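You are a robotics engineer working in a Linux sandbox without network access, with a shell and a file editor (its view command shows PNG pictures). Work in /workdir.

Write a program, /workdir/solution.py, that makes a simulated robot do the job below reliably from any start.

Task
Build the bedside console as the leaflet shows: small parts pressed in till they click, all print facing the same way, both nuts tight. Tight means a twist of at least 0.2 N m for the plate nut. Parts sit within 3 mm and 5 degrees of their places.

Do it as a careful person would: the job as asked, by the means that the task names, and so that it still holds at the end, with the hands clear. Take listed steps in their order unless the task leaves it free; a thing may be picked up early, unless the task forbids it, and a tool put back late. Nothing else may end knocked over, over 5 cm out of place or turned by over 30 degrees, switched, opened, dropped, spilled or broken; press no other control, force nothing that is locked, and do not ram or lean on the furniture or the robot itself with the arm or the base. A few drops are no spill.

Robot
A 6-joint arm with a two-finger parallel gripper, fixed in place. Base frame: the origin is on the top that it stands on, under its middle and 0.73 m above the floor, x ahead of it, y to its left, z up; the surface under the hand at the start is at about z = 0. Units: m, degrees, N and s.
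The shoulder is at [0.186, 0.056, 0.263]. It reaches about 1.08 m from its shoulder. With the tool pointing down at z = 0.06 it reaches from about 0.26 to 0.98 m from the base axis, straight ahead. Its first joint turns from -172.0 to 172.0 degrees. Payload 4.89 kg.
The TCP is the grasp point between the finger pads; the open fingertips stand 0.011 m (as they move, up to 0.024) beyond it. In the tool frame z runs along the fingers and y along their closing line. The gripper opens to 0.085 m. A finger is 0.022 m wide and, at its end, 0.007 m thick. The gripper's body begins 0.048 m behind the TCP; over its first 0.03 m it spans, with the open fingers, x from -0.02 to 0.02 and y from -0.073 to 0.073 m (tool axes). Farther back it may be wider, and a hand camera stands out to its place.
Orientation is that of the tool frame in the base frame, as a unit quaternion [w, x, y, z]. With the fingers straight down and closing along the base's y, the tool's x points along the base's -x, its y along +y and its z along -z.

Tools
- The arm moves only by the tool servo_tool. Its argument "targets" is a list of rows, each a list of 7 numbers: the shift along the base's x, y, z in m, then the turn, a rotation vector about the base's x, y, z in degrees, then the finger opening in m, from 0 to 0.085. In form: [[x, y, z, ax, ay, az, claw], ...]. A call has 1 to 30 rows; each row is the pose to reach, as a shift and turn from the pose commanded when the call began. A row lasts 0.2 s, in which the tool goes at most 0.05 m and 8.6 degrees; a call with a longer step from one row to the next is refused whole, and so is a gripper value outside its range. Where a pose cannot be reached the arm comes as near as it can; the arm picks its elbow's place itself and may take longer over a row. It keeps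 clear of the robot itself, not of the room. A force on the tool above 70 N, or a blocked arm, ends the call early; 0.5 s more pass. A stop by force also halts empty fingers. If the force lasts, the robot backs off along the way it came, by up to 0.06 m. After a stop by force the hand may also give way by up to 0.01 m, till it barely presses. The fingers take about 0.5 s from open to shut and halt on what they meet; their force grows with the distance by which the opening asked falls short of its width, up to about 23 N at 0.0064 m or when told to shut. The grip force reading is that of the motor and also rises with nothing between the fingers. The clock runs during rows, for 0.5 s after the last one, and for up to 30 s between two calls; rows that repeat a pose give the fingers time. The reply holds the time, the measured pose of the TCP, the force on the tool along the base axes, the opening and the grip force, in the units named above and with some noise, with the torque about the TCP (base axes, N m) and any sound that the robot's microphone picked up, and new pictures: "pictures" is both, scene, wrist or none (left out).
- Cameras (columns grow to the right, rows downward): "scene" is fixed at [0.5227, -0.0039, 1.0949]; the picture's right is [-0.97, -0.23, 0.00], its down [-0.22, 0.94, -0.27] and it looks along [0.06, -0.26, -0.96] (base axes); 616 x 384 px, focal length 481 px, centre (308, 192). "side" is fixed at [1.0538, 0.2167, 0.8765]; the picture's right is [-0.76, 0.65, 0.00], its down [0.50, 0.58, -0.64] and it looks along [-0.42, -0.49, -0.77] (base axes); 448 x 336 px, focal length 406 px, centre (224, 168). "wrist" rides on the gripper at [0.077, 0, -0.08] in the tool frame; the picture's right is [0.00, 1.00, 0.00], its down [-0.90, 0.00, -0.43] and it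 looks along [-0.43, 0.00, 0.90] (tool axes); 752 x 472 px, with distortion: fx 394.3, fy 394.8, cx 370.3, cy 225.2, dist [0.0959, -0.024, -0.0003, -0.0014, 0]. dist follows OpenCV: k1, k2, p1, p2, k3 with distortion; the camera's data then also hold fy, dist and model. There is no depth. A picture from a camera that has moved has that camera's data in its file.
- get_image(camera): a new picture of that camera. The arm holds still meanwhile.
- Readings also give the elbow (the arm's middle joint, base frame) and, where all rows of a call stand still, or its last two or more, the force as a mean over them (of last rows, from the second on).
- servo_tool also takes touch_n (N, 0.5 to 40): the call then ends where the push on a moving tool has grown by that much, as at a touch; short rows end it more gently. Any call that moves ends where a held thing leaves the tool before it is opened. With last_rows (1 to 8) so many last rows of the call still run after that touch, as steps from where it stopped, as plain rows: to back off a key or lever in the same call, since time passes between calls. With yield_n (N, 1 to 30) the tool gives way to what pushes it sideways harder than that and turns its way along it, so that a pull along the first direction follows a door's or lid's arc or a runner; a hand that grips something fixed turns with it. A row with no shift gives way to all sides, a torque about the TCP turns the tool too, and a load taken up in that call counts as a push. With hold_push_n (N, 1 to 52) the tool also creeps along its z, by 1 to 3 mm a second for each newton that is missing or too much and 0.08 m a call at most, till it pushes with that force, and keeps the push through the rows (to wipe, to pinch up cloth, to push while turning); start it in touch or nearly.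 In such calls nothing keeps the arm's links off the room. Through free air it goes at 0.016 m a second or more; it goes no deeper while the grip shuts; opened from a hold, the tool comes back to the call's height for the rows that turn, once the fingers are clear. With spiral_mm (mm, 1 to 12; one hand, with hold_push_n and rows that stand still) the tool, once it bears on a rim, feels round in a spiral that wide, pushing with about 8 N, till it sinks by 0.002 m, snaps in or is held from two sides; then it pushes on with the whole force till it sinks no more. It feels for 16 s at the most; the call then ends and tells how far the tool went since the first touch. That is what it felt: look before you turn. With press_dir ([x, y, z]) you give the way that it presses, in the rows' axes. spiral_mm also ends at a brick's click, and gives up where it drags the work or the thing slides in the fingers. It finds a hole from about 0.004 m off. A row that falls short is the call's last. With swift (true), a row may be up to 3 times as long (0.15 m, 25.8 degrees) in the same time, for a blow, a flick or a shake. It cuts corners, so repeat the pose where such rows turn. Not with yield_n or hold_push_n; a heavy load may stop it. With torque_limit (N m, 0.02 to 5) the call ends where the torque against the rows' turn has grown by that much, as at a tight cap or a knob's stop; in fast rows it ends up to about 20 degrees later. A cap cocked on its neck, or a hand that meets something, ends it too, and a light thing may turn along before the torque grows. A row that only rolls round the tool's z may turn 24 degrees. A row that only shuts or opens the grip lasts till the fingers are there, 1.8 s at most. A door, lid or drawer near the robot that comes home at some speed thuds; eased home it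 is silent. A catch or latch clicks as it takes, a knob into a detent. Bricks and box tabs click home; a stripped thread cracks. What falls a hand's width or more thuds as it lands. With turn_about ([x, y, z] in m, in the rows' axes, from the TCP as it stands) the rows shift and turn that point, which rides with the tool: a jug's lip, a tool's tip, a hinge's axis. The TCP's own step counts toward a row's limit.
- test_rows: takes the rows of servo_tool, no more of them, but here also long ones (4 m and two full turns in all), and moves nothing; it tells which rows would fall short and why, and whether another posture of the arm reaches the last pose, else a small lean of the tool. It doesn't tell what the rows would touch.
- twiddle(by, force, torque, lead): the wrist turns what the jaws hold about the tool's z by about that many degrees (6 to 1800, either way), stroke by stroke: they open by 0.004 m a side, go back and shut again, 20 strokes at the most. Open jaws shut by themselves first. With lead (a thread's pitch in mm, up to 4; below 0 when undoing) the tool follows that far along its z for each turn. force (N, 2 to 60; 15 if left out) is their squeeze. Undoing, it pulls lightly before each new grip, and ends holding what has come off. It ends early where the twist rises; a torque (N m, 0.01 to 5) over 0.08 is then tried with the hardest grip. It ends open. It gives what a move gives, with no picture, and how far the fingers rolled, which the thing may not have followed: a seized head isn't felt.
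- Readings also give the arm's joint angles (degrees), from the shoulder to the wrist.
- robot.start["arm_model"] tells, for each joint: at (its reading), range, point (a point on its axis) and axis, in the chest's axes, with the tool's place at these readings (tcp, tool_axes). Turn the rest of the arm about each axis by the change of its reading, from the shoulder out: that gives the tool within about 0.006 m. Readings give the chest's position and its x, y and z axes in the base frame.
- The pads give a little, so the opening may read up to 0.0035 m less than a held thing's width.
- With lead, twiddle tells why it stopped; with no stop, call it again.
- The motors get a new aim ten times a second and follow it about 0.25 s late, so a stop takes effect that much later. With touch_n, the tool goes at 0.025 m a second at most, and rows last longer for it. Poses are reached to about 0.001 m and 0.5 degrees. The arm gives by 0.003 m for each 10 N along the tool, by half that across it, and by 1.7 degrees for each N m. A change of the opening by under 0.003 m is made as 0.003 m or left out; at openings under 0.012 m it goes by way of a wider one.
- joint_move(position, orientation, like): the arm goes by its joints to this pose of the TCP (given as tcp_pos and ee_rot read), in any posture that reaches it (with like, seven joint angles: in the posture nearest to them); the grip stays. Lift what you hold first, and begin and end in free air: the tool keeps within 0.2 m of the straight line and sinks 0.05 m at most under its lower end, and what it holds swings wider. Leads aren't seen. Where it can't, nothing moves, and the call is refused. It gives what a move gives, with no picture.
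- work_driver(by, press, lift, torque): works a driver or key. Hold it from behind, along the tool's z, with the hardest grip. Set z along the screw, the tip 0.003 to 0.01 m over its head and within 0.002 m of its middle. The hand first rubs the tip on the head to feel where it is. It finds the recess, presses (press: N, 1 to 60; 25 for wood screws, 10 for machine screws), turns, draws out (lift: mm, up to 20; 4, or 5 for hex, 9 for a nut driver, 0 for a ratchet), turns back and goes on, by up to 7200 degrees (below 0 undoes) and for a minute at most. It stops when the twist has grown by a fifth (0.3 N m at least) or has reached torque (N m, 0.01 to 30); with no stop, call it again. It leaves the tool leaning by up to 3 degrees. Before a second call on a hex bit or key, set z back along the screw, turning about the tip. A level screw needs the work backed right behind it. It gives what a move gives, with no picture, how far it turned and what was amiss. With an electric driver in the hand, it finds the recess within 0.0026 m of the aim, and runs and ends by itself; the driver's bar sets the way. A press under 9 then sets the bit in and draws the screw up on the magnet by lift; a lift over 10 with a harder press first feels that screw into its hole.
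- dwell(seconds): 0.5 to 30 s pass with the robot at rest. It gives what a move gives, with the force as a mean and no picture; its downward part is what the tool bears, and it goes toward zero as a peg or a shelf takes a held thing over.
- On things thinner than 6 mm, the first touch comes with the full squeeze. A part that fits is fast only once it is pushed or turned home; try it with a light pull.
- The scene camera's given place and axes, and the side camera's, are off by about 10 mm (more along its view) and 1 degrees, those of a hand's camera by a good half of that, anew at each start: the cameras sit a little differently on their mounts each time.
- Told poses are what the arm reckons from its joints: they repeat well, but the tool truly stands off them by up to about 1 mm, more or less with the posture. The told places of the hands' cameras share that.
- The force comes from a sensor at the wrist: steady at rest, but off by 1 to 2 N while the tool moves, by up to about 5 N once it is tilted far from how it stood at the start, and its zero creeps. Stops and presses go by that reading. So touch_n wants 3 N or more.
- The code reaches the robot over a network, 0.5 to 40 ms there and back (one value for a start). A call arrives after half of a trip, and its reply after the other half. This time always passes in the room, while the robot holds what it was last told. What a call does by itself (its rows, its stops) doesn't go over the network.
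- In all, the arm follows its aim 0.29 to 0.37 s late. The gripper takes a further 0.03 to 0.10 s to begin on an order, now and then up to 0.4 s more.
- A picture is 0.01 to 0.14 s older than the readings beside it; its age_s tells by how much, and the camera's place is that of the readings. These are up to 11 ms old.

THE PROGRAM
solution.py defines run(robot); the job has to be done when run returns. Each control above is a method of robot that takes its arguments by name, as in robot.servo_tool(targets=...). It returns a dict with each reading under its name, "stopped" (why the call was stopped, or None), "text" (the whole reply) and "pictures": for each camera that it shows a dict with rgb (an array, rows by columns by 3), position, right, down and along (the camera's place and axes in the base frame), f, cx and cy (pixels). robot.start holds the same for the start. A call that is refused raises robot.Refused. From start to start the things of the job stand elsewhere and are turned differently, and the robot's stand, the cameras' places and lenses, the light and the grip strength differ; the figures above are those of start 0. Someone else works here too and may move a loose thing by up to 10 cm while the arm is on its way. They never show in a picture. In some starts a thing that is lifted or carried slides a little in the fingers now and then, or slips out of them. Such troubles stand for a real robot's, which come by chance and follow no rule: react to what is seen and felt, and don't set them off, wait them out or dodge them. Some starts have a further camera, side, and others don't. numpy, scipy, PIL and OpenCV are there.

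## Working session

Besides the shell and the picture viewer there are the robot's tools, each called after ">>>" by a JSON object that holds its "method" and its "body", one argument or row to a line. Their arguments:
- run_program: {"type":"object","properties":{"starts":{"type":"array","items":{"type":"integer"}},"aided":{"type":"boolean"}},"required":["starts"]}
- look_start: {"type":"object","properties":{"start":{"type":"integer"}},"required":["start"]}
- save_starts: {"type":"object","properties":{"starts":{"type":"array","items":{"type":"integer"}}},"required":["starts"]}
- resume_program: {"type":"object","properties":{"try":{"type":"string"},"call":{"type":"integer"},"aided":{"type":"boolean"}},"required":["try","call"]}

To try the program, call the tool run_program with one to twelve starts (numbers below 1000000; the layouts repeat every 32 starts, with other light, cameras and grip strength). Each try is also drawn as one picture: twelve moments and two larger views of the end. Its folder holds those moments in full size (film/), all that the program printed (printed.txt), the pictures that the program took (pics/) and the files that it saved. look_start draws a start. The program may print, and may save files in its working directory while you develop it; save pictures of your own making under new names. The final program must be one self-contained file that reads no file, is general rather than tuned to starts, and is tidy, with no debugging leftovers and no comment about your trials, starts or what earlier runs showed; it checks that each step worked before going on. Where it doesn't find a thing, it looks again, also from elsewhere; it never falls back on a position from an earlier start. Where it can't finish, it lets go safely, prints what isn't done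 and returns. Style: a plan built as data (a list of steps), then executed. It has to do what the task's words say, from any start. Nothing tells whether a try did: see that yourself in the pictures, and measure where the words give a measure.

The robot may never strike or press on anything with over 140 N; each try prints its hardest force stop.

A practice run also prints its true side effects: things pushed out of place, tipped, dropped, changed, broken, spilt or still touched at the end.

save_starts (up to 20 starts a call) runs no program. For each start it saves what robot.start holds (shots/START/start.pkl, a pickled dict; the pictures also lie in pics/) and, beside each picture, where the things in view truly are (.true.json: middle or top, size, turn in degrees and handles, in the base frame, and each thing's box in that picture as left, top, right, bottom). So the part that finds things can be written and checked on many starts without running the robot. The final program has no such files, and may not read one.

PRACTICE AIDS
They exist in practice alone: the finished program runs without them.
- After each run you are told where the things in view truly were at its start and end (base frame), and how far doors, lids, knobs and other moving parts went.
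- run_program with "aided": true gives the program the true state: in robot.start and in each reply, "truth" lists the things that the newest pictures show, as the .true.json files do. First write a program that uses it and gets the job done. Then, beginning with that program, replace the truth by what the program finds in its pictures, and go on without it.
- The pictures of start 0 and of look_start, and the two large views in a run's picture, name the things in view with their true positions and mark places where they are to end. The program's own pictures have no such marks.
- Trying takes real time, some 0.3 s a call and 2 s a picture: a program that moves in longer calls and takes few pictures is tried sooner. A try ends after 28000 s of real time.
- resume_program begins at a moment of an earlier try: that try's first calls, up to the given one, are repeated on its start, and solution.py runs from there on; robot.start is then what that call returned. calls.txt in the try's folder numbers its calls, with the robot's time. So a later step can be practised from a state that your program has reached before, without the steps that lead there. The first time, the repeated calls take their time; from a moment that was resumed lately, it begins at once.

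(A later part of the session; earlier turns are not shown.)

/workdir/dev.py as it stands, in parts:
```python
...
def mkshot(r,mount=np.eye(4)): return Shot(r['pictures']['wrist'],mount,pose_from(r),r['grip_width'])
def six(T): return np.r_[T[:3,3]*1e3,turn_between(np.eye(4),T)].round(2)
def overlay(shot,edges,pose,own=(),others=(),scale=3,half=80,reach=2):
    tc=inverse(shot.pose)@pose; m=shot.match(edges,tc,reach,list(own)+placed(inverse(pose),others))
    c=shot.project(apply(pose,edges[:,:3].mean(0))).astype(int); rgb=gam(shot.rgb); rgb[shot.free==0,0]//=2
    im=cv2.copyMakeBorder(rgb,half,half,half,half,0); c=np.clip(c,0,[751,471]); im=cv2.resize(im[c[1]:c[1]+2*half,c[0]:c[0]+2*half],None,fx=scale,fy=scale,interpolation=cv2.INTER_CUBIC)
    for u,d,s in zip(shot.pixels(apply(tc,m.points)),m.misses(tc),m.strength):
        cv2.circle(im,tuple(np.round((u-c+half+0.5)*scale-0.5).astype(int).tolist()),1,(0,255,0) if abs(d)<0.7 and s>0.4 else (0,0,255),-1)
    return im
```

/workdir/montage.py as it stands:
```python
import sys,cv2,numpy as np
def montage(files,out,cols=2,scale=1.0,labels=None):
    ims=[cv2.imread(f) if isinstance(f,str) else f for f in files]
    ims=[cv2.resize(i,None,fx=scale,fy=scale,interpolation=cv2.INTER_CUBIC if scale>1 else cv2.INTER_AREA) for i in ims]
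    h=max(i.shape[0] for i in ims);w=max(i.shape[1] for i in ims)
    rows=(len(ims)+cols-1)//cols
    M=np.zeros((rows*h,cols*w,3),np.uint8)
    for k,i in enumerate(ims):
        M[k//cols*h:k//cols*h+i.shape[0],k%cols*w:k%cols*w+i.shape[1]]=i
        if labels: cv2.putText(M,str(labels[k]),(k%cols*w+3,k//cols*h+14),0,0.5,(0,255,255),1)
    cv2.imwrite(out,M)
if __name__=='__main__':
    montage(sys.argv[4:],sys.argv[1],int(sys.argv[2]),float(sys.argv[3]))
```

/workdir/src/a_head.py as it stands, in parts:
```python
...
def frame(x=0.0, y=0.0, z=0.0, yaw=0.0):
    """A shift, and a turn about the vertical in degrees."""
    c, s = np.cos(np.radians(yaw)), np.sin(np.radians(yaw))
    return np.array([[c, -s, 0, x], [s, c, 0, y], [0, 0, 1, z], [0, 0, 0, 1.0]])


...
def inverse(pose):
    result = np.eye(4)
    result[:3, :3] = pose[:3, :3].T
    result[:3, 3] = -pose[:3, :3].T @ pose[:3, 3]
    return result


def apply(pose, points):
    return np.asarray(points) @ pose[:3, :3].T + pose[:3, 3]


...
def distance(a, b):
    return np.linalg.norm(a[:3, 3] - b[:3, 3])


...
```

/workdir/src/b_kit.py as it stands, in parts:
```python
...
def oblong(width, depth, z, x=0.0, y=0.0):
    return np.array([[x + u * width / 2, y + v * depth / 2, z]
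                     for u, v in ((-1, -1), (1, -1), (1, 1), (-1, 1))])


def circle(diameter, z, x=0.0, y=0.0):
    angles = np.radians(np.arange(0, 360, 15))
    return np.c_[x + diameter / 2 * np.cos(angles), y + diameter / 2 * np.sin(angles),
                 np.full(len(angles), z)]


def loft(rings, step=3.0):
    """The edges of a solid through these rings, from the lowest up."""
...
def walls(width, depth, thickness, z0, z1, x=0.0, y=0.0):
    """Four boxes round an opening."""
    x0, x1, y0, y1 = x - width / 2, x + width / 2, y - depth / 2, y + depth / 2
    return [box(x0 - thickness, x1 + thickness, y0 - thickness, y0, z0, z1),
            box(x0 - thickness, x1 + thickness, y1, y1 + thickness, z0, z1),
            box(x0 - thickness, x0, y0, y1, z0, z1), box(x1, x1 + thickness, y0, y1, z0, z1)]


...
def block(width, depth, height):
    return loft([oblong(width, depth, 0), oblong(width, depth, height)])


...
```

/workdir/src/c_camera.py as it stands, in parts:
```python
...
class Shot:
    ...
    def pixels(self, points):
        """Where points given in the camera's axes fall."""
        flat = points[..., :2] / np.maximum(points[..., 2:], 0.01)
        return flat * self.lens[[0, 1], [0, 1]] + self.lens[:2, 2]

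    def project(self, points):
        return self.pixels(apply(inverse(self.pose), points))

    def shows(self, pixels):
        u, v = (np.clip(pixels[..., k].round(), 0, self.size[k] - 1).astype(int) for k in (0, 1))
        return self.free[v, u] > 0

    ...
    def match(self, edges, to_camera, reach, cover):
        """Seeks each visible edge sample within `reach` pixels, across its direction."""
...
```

```bash
cd /workdir; python3 - <<'E'
s=open('dev.py').read().split('\n')
s[1]='''import glob,pickle,json,time
for f in sorted(glob.glob('/workdir/src/[a-y]_*.py')): exec(compile(open(f).read(),f,'exec'))'''
open('dev.py','w').write('\n'.join(s))
E
head -6 dev.py; python3 tmp/t5.py
```

```text
import sys; sys.path.insert(0,"/workdir")
import glob,pickle,json,time
for f in sorted(glob.glob('/workdir/src/[a-y]_*.py')): exec(compile(open(f).read(),f,'exec'))
from montage import montage
np.set_printoptions(suppress=True,linewidth=170,precision=3)
def gam(i): return (255*(i[:,:,::-1]/255.)**0.6).astype(np.uint8)
[0.73 0.7  0.7  0.73 0.76 0.76] [ 601.51 -329.83   -0.09] -179.90669214835773 [ 2.66  5.77 -5.68  0.18  0.08  0.04] 0.9156264734207018 0.8430781364440918
[0.73 0.7  0.76] [ 601.48 -329.88   -0.09] 179.955120153322 [ 3.2   5.82 -5.62  0.2  -0.03  0.15] 0.9143572729887911 0.280536413192749
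[0.66 0.74 0.68] [ 601.42 -329.83    0.19] -179.91570233641815 [ 2.88  5.61 -6.13  0.11  0.01  0.03] 0.8603484279562633 0.26671671867370605
[0.73 0.66 0.51 0.7  0.7  0.74 0.73 0.76 0.68 0.76] [ 601.46 -329.79    0.19] -179.77891140477698 [ 2.52  5.76 -6.03  0.15  0.12 -0.07] 0.8921000183427952 0.89156174659729
dimmer module [-0.73 -1.27 -0.94  0.    0.    0.42] 0.85 [array([-0.03,  0.02,  0.59, -0.06]), array([ 0.05, -0.02, -0.04,  0.07])]
dimmer cap [-0.62 -0.15 -0.05  0.    0.   -5.87] 0.83 [array([0.01, 0.16, 0.24, 5.53]), array([-0.13, -0.09, -0.07,  3.3 ])]
red switch [-0.42  0.56 -0.9   0.    0.    0.36] 0.79 [array([ 0.2 , -0.04,  0.28, -0.24]), array([-0.29, -0.07,  0.47,  0.34])]
blue switch [ 0.45 -0.09 -0.93  0.    0.    0.29] 0.75 [array([-0.11,  0.02,  0.45, -0.03]), array([ 0.41, -0.05,  0.49, -0.44])]
white switch [-1.22  0.39 -0.53  0.    0.   -0.53] 0.75 [array([0.11, 0.07, 0.39, 0.38]), array([-0.18, -0.43,  0.59,  0.29])]
fuse [-0.51  0.56 -0.85  0.    0.   -1.31] 0.81 [array([ 0.04, -0.01,  0.81,  0.32]), array([-0.45, -0.72,  0.7 , -0.26])]
plate nut [-0.12 -0.19 -0.25  0.    0.   -4.12] 0.59 [array([ 0.17,  0.3 ,  0.45, -3.27]), array([ 0.16, -0.07,  0.12,  1.02])]
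block battery [-0.2   1.37  0.09  0.    0.   -0.18] 0.63 [array([ 0.08, -0.08, -0.01, -0.07]), array([-0.08,  0.74, -0.13,  0.44])]
clock module [ 0.56  1.7   1.4   0.    0.   -0.27] 0.76 [array([ 0.24, -0.54, -0.59,  0.27]), array([ 1.2 ,  0.07, -1.33,  0.22])]
charging module [ 1.29 -1.4   0.41  0.    0.    1.05] 0.74 [array([-0.23, -0.21, -0.1 , -0.39]), array([ 0.5 ,  0.08, -0.34,  0.15])]
relay [0.86 1.89 0.38 0.   0.   1.69] 0.67 [array([ 0.82, -1.92, -0.66, -0.73]), array([ 0.26, -0.9 , -0.32, -0.24])]
face plate [-0.09  1.34 -0.68  0.    0.    0.22] 0.92 [array([-0.15, -0.09,  0.05, -0.06]), array([-0.07,  0.14,  0.06,  0.05]), array([ 0.24, -0.05, -0.02,  0.04])]
teak surround [-0.21  1.3  -0.42  0.    0.    0.  ] 0.77 [array([ 0.07,  0.44, -0.18,  0.01]), array([-0.07, -0.03, -0.15, -0.  ])]
```

View /workdir/tmp/m1.png

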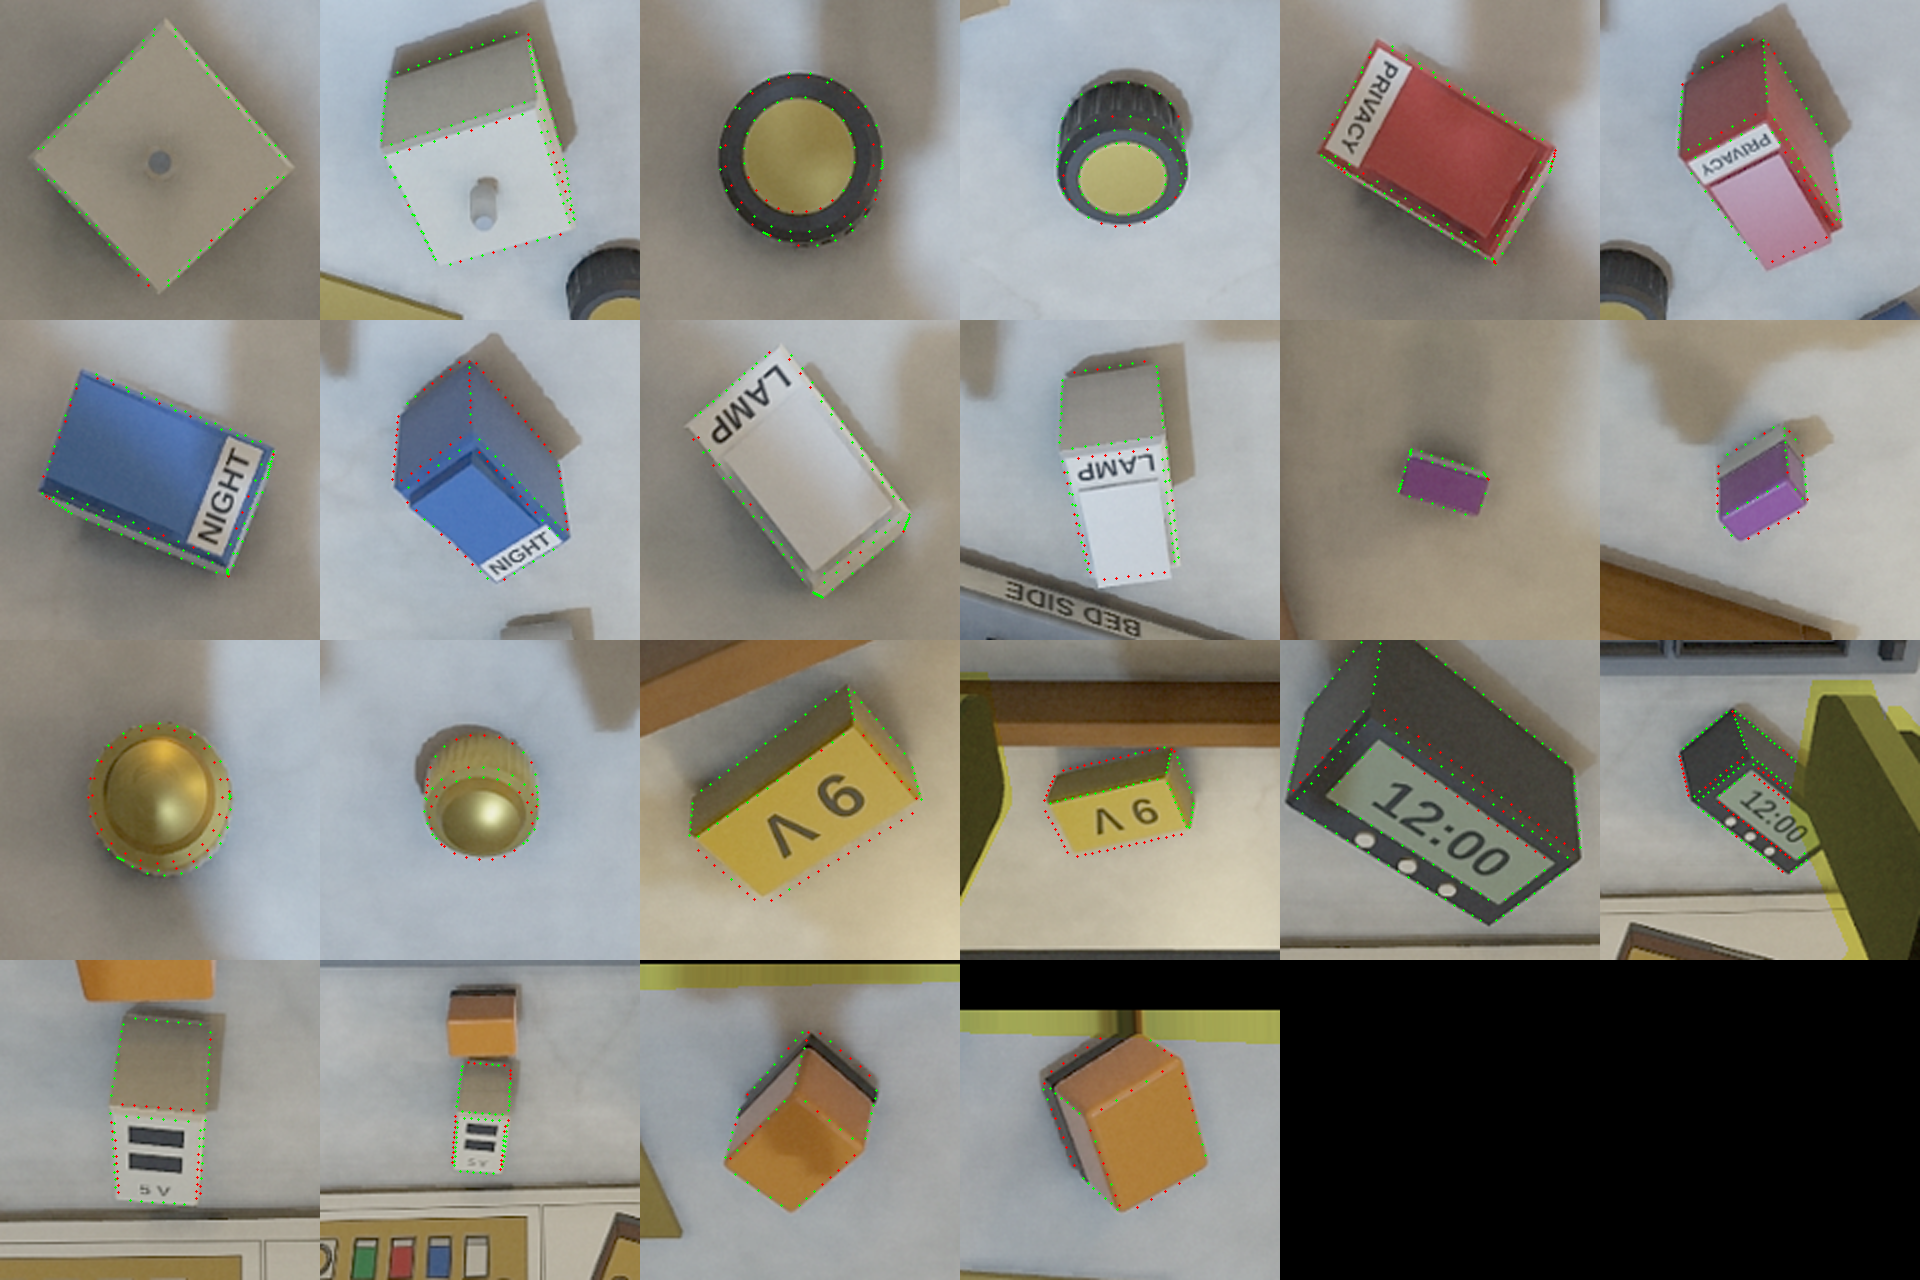

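View /workdir/tmp/m2.png

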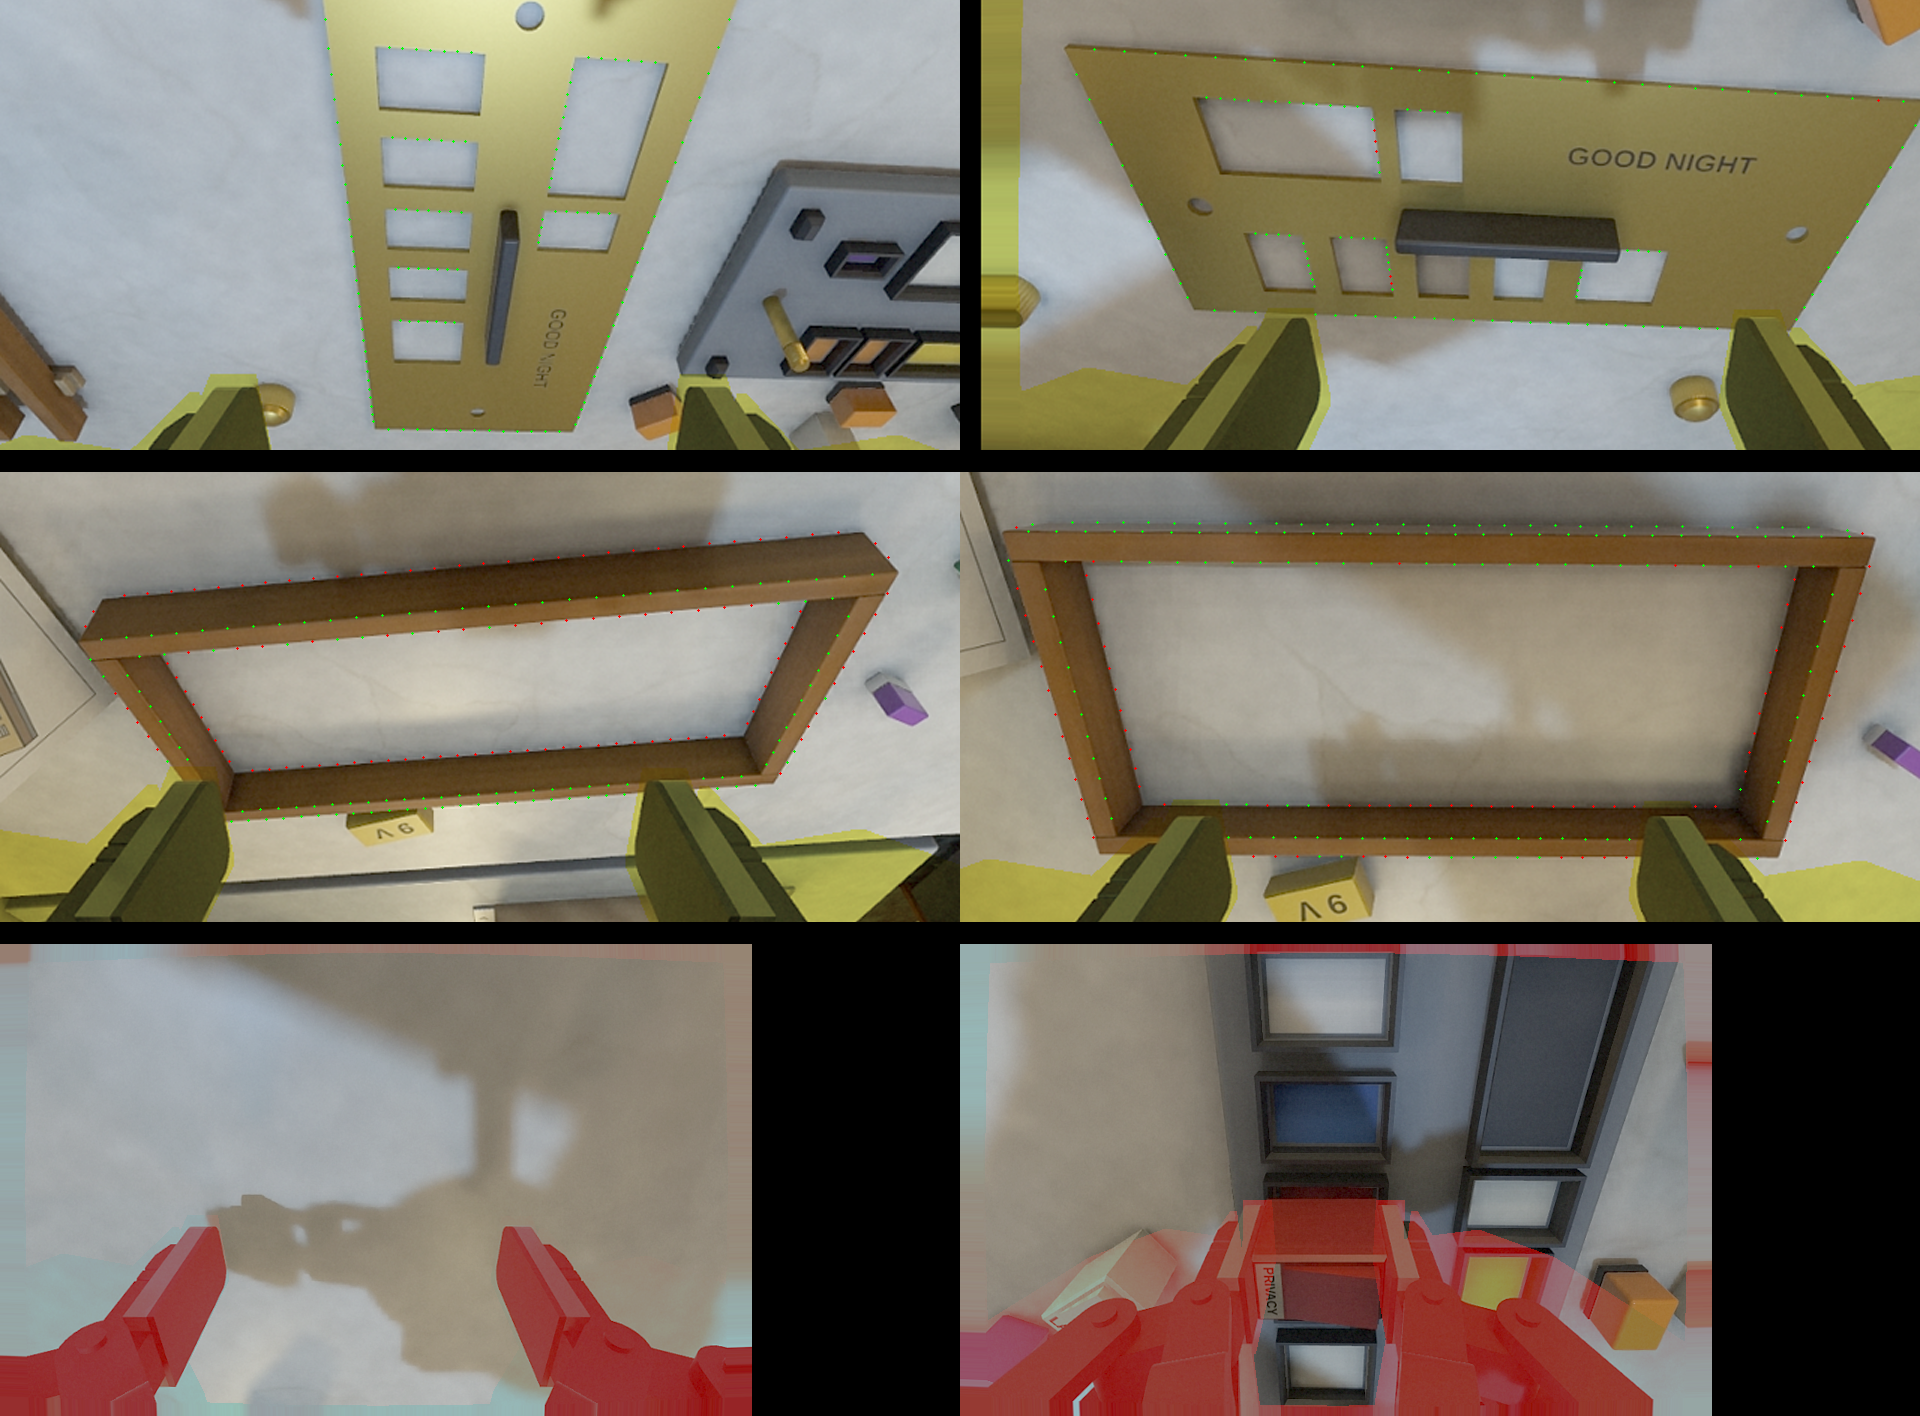

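```bash
cd /workdir; cat > tmp/t6.py <<'E'
exec(open('/workdir/dev.py').read())
from scipy.optimize import least_squares
o=pickle.load(open('runs/005_start0/out.pkl','rb')); o4=pickle.load(open('runs/004_start0/out.pkl','rb'));o6=pickle.load(open('runs/006_start0/out.pkl','rb'))
ch,mount=pickle.load(open('tmp/cal0.pkl','rb'))
T={}
for t in o[0]['truth']+o4[0]['truth']+o[28]['truth']: T.setdefault(t['name'],t)
for k,t in T.items(): print(k,t['size'],t['centre'],t['yaw'],t.get('foot_top_z'))
allshots=[mkshot(r,mount) for r in o[:30]+o4 if r.get('pictures') and 'wrist' in r['pictures'] and 'tcp_pos' in r]
def dimfit(name,build,p0,own=lambda p:(),maxd=0.36):
    t=T[name]; g=frame(*t['centre'][:2],0,t['yaw']); p=np.array(p0,float)
    shots=[s for s in allshots if s.shows(s.project(np.array(t['centre']))) and np.linalg.norm(s.eye-t['centre'])<maxd]
    poses=[fit(np.array(build(p)),g,[s],own(p),spread=np.array([.004,.004,1e-5,0,0,.03]))[0] for s in shots]
    for it in range(6):
        E=np.array(build(p)); ms=[s.match(E,inverse(s.pose)@q,4 if it<2 else 2.5,list(own(p))) for s,q in zip(shots,poses)]
        idx=[[int(np.argmin(np.linalg.norm(E[:,:3]-pt,axis=1))) for pt in m.points] for m in ms]
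        J=[]
        for k in range(len(p)):
            for e in (0.001,-0.001):
                d=p.copy(); d[k]+=e; E2=np.array(build(d))
                if len(E2)==len(E): J.append((E2[:,:3]-E[:,:3])/e); break
        J=np.array(J)
        def res(x):
            P=E[:,:3]+np.tensordot(x[:len(p)],J,1); out=[]
            for i,(m,s,q,ix) in enumerate(zip(ms,shots,poses,idx)):
                y=x[len(p)+3*i:len(p)+3*i+3]; tc=inverse(s.pose)@q@frame(y[0]*MM,y[1]*MM,0,y[2])
                if len(ix): out.append(((s.pixels(apply(tc,P[ix]))-m.found)*m.across).sum(1)*m.strength)
            return np.r_[np.concatenate(out),x*0.05]
        x=least_squares(res,np.zeros(len(p)+3*len(shots)),loss='cauchy',f_scale=0.7).x
        p=p+x[:len(p)]; poses=[q@frame(y[0]*MM,y[1]*MM,0,y[2]) for q,y in zip(poses,x[len(p):].reshape(-1,3))]
    print(name,len(shots),p.round(2)); print(np.array([six(inverse(g)@q)[[0,1,5]] for q in poses]).T)
    return shots,poses,np.array(build(p))
ims=[]
def show(r,half=80,scale=2,own=()):
    shots,poses,E=r
    for i in np.argsort([distance(s.pose,q) for s,q in zip(shots,poses)])[:3]: ims.append(overlay(shots[i],E,poses[i],own,half=half,scale=scale))
show(dimfit('block battery',lambda p:block(*p),[46,26,17],maxd=0.45))
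show(dimfit('relay',lambda p:loft([oblong(p[0],p[1],0),oblong(p[0],p[1],p[5])])+loft([oblong(p[2],p[3],p[5]),oblong(p[2],p[3],p[4])]),[19,28,17.2,26,24,4]))
show(dimfit('fuse',lambda p:block(*p),[19,9,23]))
show(dimfit('dimmer cap',lambda p:loft([circle(p[0],0),circle(p[1],p[2])])+rim(circle(p[3],p[4]),3,0,-1),[30,29,15,20,17]))
show(dimfit('plate nut',lambda p:loft([circle(p[0],0),circle(p[0],p[1])])+rim(circle(p[2],p[3]),3),[26,14,20,15]))
show(dimfit('dimmer module',lambda p:block(*p),[36,36,34]))
show(dimfit('clock module',lambda p:block(*p[:3])+ rim(oblong(p[3], p[4], p[5], 0, p[6]), 3, 0, -1),[60,32,34,50,19,34.3,2]))
show(dimfit('charging module',lambda p:block(*p[:3]),[22,32,34]))
montage(ims,'tmp/m1.png',6)
dimfit('teak surround',lambda p:loft([oblong(p[0],p[1],0),oblong(p[0],p[1],p[2])],10)+rim(oblong(p[3],p[4],p[2]),10)+rim(oblong(p[3],p[4],0),10,-1),[300,136,25,280,116],lambda p:walls(p[3]+2,p[4]+2,8,0,p[2]-1),0.45)
dimfit('face plate',lambda p:rim(oblong(p[0],p[1],p[2]),10)+[row for x, y, w, d in WINDOWS for row in rim(oblong(w + p[3], d + p[3], p[2], x, y), 5, -1)+ rim(oblong(w + p[3], d + p[3], 0, x, y), 5, -1)+ rim(oblong(w + p[3], d + p[3], p[2], x, y), 5, 1)],[300,136,3,2],lambda p:PLATE.boxes[1:],0.45)
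E
python3 tmp/t6.py
```

```text
teak surround [0.3, 0.136, 0.026] [0.869, -0.359, 0.013] -90.0 [0.0, 0.026]
face plate [0.3, 0.136, 0.024] [0.338, -0.335, 0.012] -90.0 [0.0, 0.024]
block battery [0.046, 0.026, 0.018] [0.974, -0.419, 0.009] -74.0 [0.0, 0.018]
relay [0.019, 0.028, 0.024] [0.451, -0.442, 0.012] -49.0 [0.0, 0.024]
fuse [0.019, 0.009, 0.023] [0.892, -0.162, 0.012] -121.0 [0.0, 0.023]
clock module [0.06, 0.032, 0.036] [0.691, -0.455, 0.018] -42.0 [0.0, 0.036]
charging module [0.022, 0.032, 0.036] [0.577, -0.473, 0.018] -7.0 [0.0, 0.036]
dimmer module [0.036, 0.036, 0.044] [0.38, -0.118, 0.022] 133.0 [0.0, 0.044]
white switch [0.022, 0.036, 0.038] [0.59, -0.209, 0.019] -146.0 [0.0, 0.038]
blue switch [0.022, 0.036, 0.038] [0.538, -0.141, 0.019] 63.0 [0.0, 0.038]
red switch [0.022, 0.036, 0.038] [0.459, -0.083, 0.019] -126.0 [0.0, 0.038]
green switch [0.022, 0.036, 0.038] [0.816, -0.147, 0.019] 47.0 [0.0, 0.038]
dimmer cap [0.03, 0.03, 0.017] [0.444, -0.153, 0.009] 151.0 [0.0, 0.017]
plate nut [0.027, 0.027, 0.02] [0.278, -0.102, 0.01] 81.0 [0.0, 0.02]
block battery 4 [44.5  24.22 16.82]
[[-1.25 -0.5  -0.89 -0.82]
 [ 2.    2.25  0.79  1.63]
 [-0.54  0.23 -0.01 -0.1 ]]
relay 5 [18.32 27.67 18.57 27.33 21.94  4.76]
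[[ 2.59  1.95  1.44  1.69  1.63]
 [ 0.73  0.63  0.95  0.2  -0.5 ]
 [-0.17 -0.07  1.2   1.23  0.21]]
fuse 6 [18.36  8.55 21.67]
[[-0.99 -0.65 -0.36 -0.52 -1.35 -1.08]
 [ 0.48  1.09  0.64  0.67 -0.17 -0.28]
 [-0.46 -4.89 -1.16 -1.89 -0.83 -0.17]]
dimmer cap 9 [29.48 30.02 14.66 20.23 17.05]
[[-0.78 -0.51 -0.29 -0.67 -0.49 -1.02 -0.86 -0.96 -0.91]
 [ 0.67 -0.49 -0.57  0.11 -0.39 -0.22 -0.75  0.05 -0.39]
 [ 2.02  7.79 -3.06 -2.67 -1.06 -0.41 -1.93  8.79  3.84]]
plate nut 3 [26.32 13.83 21.03 13.94]
[[  0.06  -0.2    0.7 ]
 [ -1.01  -0.48  -0.89]
 [-21.18  -0.16   3.44]]
dimmer module 7 [36.35 36.35 29.96]
[[-0.7  -1.51 -0.73 -0.86 -1.82 -1.15 -1.25]
 [-1.22 -1.11 -0.82 -0.65 -0.59 -1.88 -1.38]
 [ 0.35  0.39  0.27  0.28  0.37  0.23  0.35]]
clock module 6 [60.41 32.08 33.02 50.72 19.52 34.73  2.46]
[[ 2.44  2.32  1.68  1.81  1.1   2.08]
 [ 1.57  1.38  2.47  1.73  0.75  1.39]
 [ 0.06 -0.55 -0.08  0.01 -0.03 -0.21]]
charging module 8 [22.02 32.74 33.31]
[[ 1.79  2.3   2.56  1.52  1.79  1.19  0.27  1.42]
 [-1.26 -0.97 -1.06 -0.39 -1.1  -1.18 -1.64 -2.12]
 [ 0.98  0.56  0.59 -0.39  0.45  0.97 -0.25  0.86]]
teak surround 5 [299.74 135.91  24.93 280.71 116.72]
[[ 0.32  0.04 -0.26 -1.53 -0.23]
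 [ 2.3   1.91  1.87  2.03  1.38]
 [ 0.02 -0.1   0.04  0.01 -0.01]]
face plate 6 [299.51 135.69   2.6    2.27]
[[-0.27 -0.47 -0.91 -0.17  0.11 -0.32]
 [ 2.01  2.63  2.23  1.48  1.55  1.17]
 [ 0.23  0.24  0.25  0.26  0.27  0.18]]
```

View /workdir/tmp/m1.png

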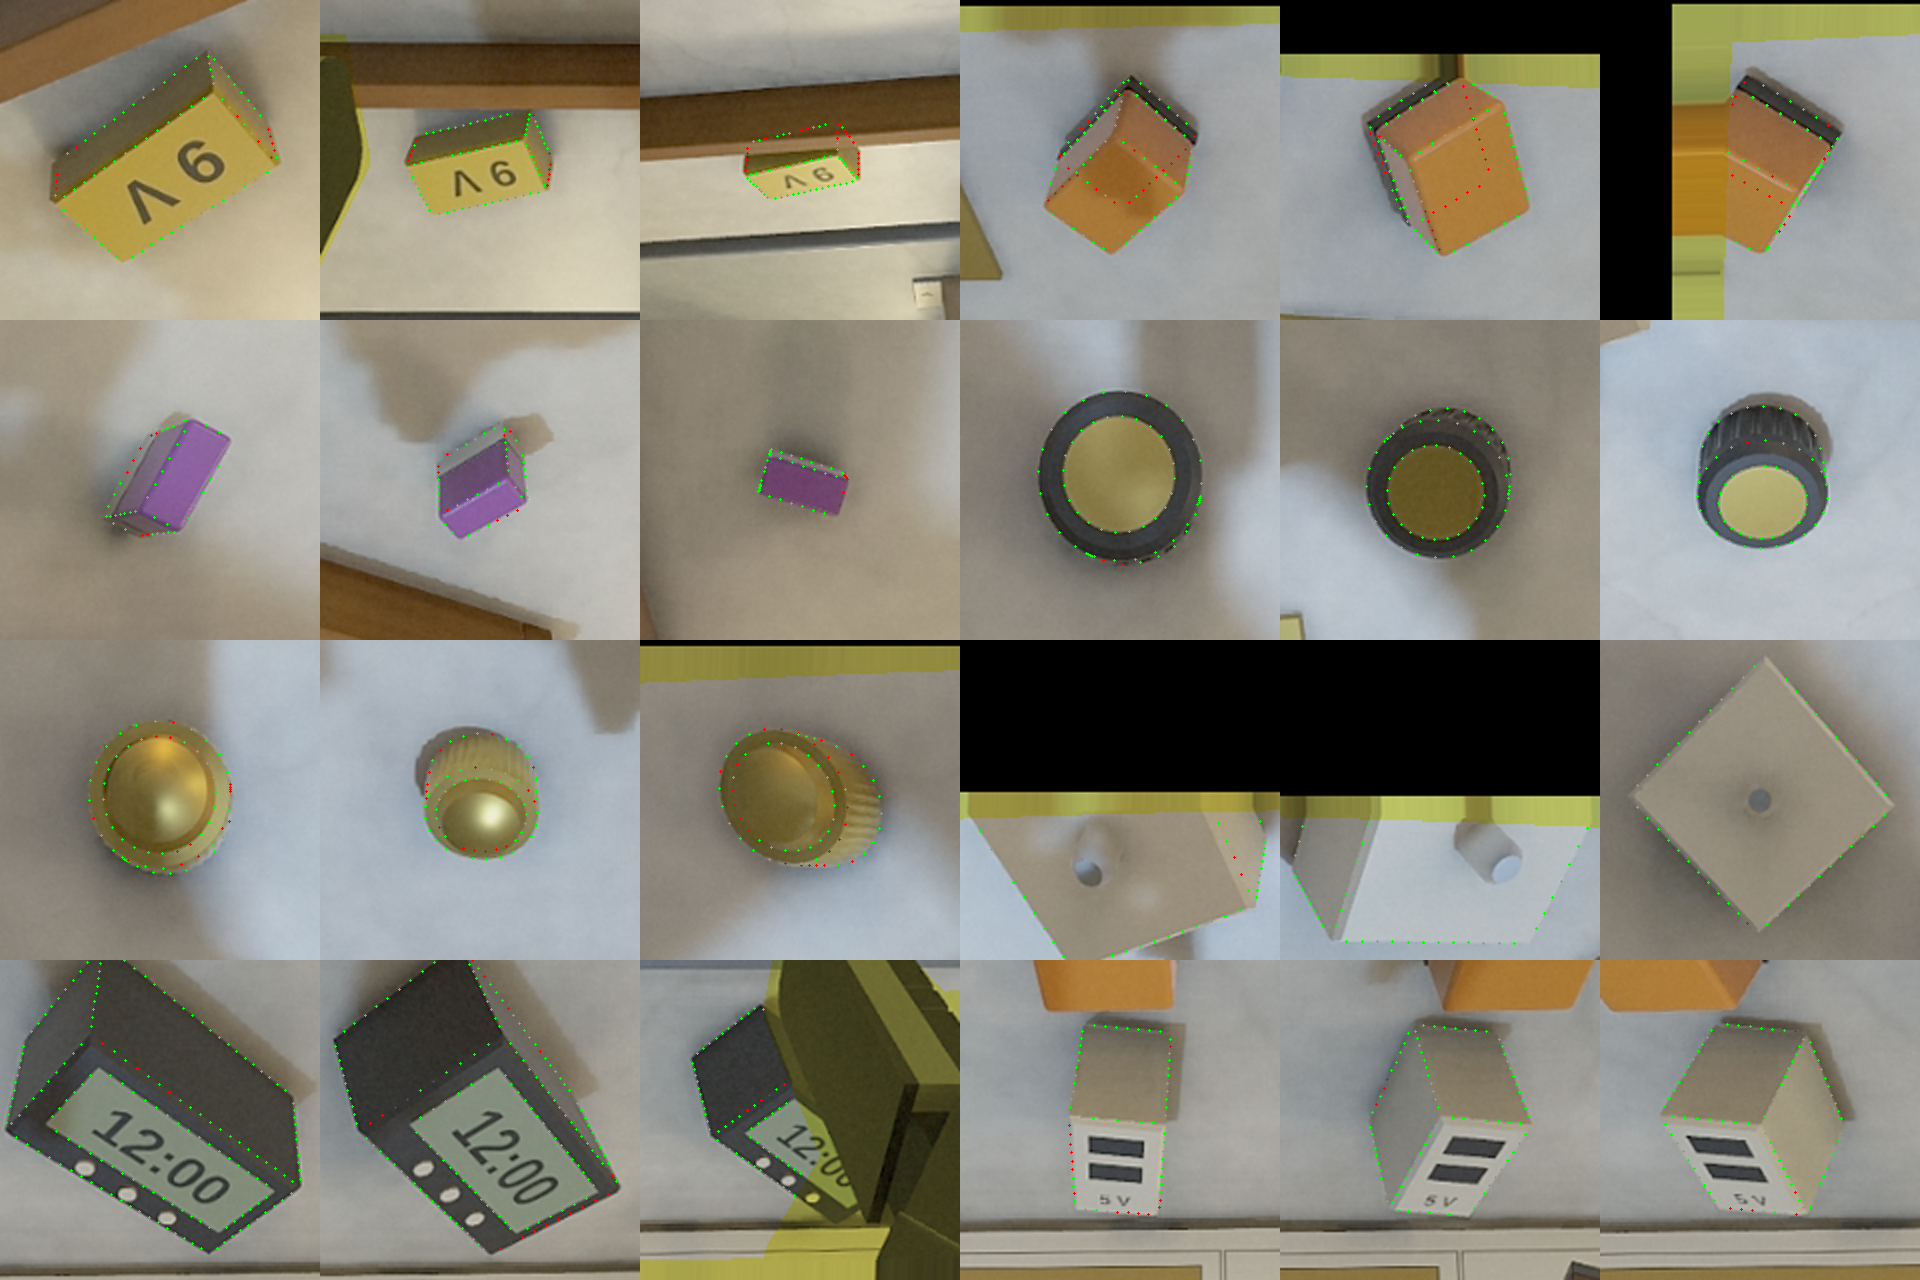

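```bash
cd /workdir; ls runs/007_start0; cut -c1-420 runs/007_start0/printed.txt | head -40; grep -h -i -A12 chassis shots/0/pics/000_scene.true.json | head -40; cat start0/pics/000_wrist.json; python3 - <<'E'
import pickle
s=pickle.load(open('/workdir/shots/0/start.pkl','rb'))
print(s.keys()); print(s['arm_model']); print(s['text'])
E
```

```text
calls.txt
film
film.png
out.pkl
pics
printed.txt
solution.py
pics 1.1350669860839844 taken ['stopped', 'text', 'taken', 'pictures', 'tag']
pics 1.0100343227386475 taken ['stopped', 'text', 'taken', 'pictures', 'tag']
pics 1.0610673427581787 taken ['stopped', 'text', 'taken', 'pictures', 'tag']
pics 1.555562973022461 taken ['stopped', 'text', 'taken', 'pictures', 'tag']
move 1.5968167781829834 2.799999999999997
0 0 [ 0.2 -0.3  0.2] [0.21 0.14 0.22] 2.8
0 1 [ 0.  -0.3 -0.7] [ 0.26 -0.01  0.22] 3.7
0 2 [-0.1 -0.5  0.5] [ 0.26 -0.01 -0.29] 4.8
0 3 [-0.3  0.6  0.2] [-0.31 -0.09  0.22] 5.9
move 1.3317248821258545 2.8999999999999986
1 0 [-0.2 -0.  -0.3] [-0.36 -0.44 -0.13] 2.9
1 1 [-0.2 -0.  -0.3] [-0.28 -0.3  -0.25] 3.8
1 2 [ 0.7  0.7 -0.3] [ 0.17 -0.2   0.23] 5.0
1 3 [-0.2  0.3  0.5] [0.06 0.25 0.23] 6.1
move 1.4652941226959229 2.8999999999999986
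2 0 [-0.5  0.3  0.5] [ 0.2  -0.11  0.08] 2.9
2 1 [-0.4  0.3  0.5] [ 0.26 -0.01  0.18] 3.8
2 2 [-0.2 -0.7 -0.4] [ 0.26 -0.01  0.18] 4.9
2 3 [0.3 0.2 0.3] [-0.21 -0.14 -0.33] 6.0
move 0.8506064414978027 1.5
3 0 [0.3 0.2 0.1] [-0.11  0.04 -0.23] 1.5
3 1 [0.1 0.4 0.2] [-0.33 -0.25 -0.09] 2.5
3 2 [0.2 0.3 0.2] [ 0.01  0.36 -0.09] 3.6
3 3 [ 0.3 -0.5  0. ] [ 0.18 -0.18 -0.09] 4.7
move 1.028074026107788 1.5
4 0 [-0.4 -0.5  0.2] [ 0.11 -0.01 -0.13] 1.5
4 1 [-0.5 -0.5  0.1] [ 0.23 -0.02 -0.24] 2.4
4 2 [ 0.6 -0.1 -0.1] [-0.36 -0.2   0.33] 3.5
4 3 [ 0.2  0.6 -0.1] [ 0.23 -0.02 -0.24] 4.7
{'stopped': None, 'text': 'would fall short: row 1 (row 1: joint 3 at its end (1 is at the shoulder); short by 0.358 m and 0.0 degrees; no clear posture reaches the last pose from here)', 'would fall short': 'row 1 (row 1: joint 3 at its end (1 is at the shoulder); short by 0.358 m and 0.0 degrees; no clear posture reaches the last pose from here)', 'pictures': {}}
45.84182286262512 63.5
{"position": [0.3216, -0.4302, 0.3945], "right": [-0.0019, 1.0, -0.0006], "down": [0.9021, 0.002, 0.4314], "along": [0.4314, 0.0003, -0.9021], "f": 394.3, "cx": 370.3, "cy": 225.2, "fy": 394.8, "dist": [0.0959, -0.024, -0.0003, -0.0014, 0], "model": "radial", "age_s": 0.018}dict_keys(['stopped', 'text', 'clock', 'tcp_pos', 'ee_rot', 'contact_force', 'torque', 'grip_width', 'grasp_force', 'joint angles', 'elbow', 'chest position', 'chest axes', 'pictures', 'arm_model'])
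{'at': [-66.06, 8.04, 0.0, 100.81, 108.9, 89.97, -66.1], 'range': [[-170.0, 170.0], [-95.0, 112.0], [0.0, 0.0], [2.0, 164.0], [-66.0, 273.0], [-170.0, 170.0], [-175.0, 175.0]], 'point': [[0.06, 0.0, 0.0], [0.1861, 0.056, 0.0], [0.1861, 0.056, 0.0], [0.0905, -0.0515, 0.4209], [0.2411, -0.3906, 0.2942], [0.3571, -0.339, 0.2942], [0.3978, -0.4305, 0.1943]], 'axis': [[0.0, 0.0, 1.0], [0.914, 0.4058, 0.0], [0.0, 0.0, 0.0], [0.914, 0.4058, 0.0], [-0.914, -0.4058, 0.0], [-0.4058, 0.914, -0.0008], [0.0008, -0.0006, -1.0]], 'slides': [False, False, False, False, False, False, False], 'tcp': [0.3979, -0.4305, 0.0523], 'tool_axes': [[-1.0, -0.0007, -0.0008], [-0.0007, 1.0, -0.0006], [0.0008, -0.0006, -1.0]]}
clock: 0.0
tcp_pos: [0.398, -0.4305, 0.3152]
ee_rot: [0.0, 0.0, 1.0, 0.0]
contact_force: [0.0, 0.0, 0.0]
torque: [0.0, 0.0, 0.0]
grip_width: 0.0851
grasp_force: 0.0
joint angles: [-66.1, 8.0, 0.0, 100.8, 108.9, 90.0, -66.1]
elbow: [0.0908, -0.0509, 0.6839]
chest position: [0.0, -0.0, 0.2629]
chest axes: [[1.0, 0.0, 0.0], [0.0, 1.0, 0.0], [0.0, 0.0, 1.0]]
```

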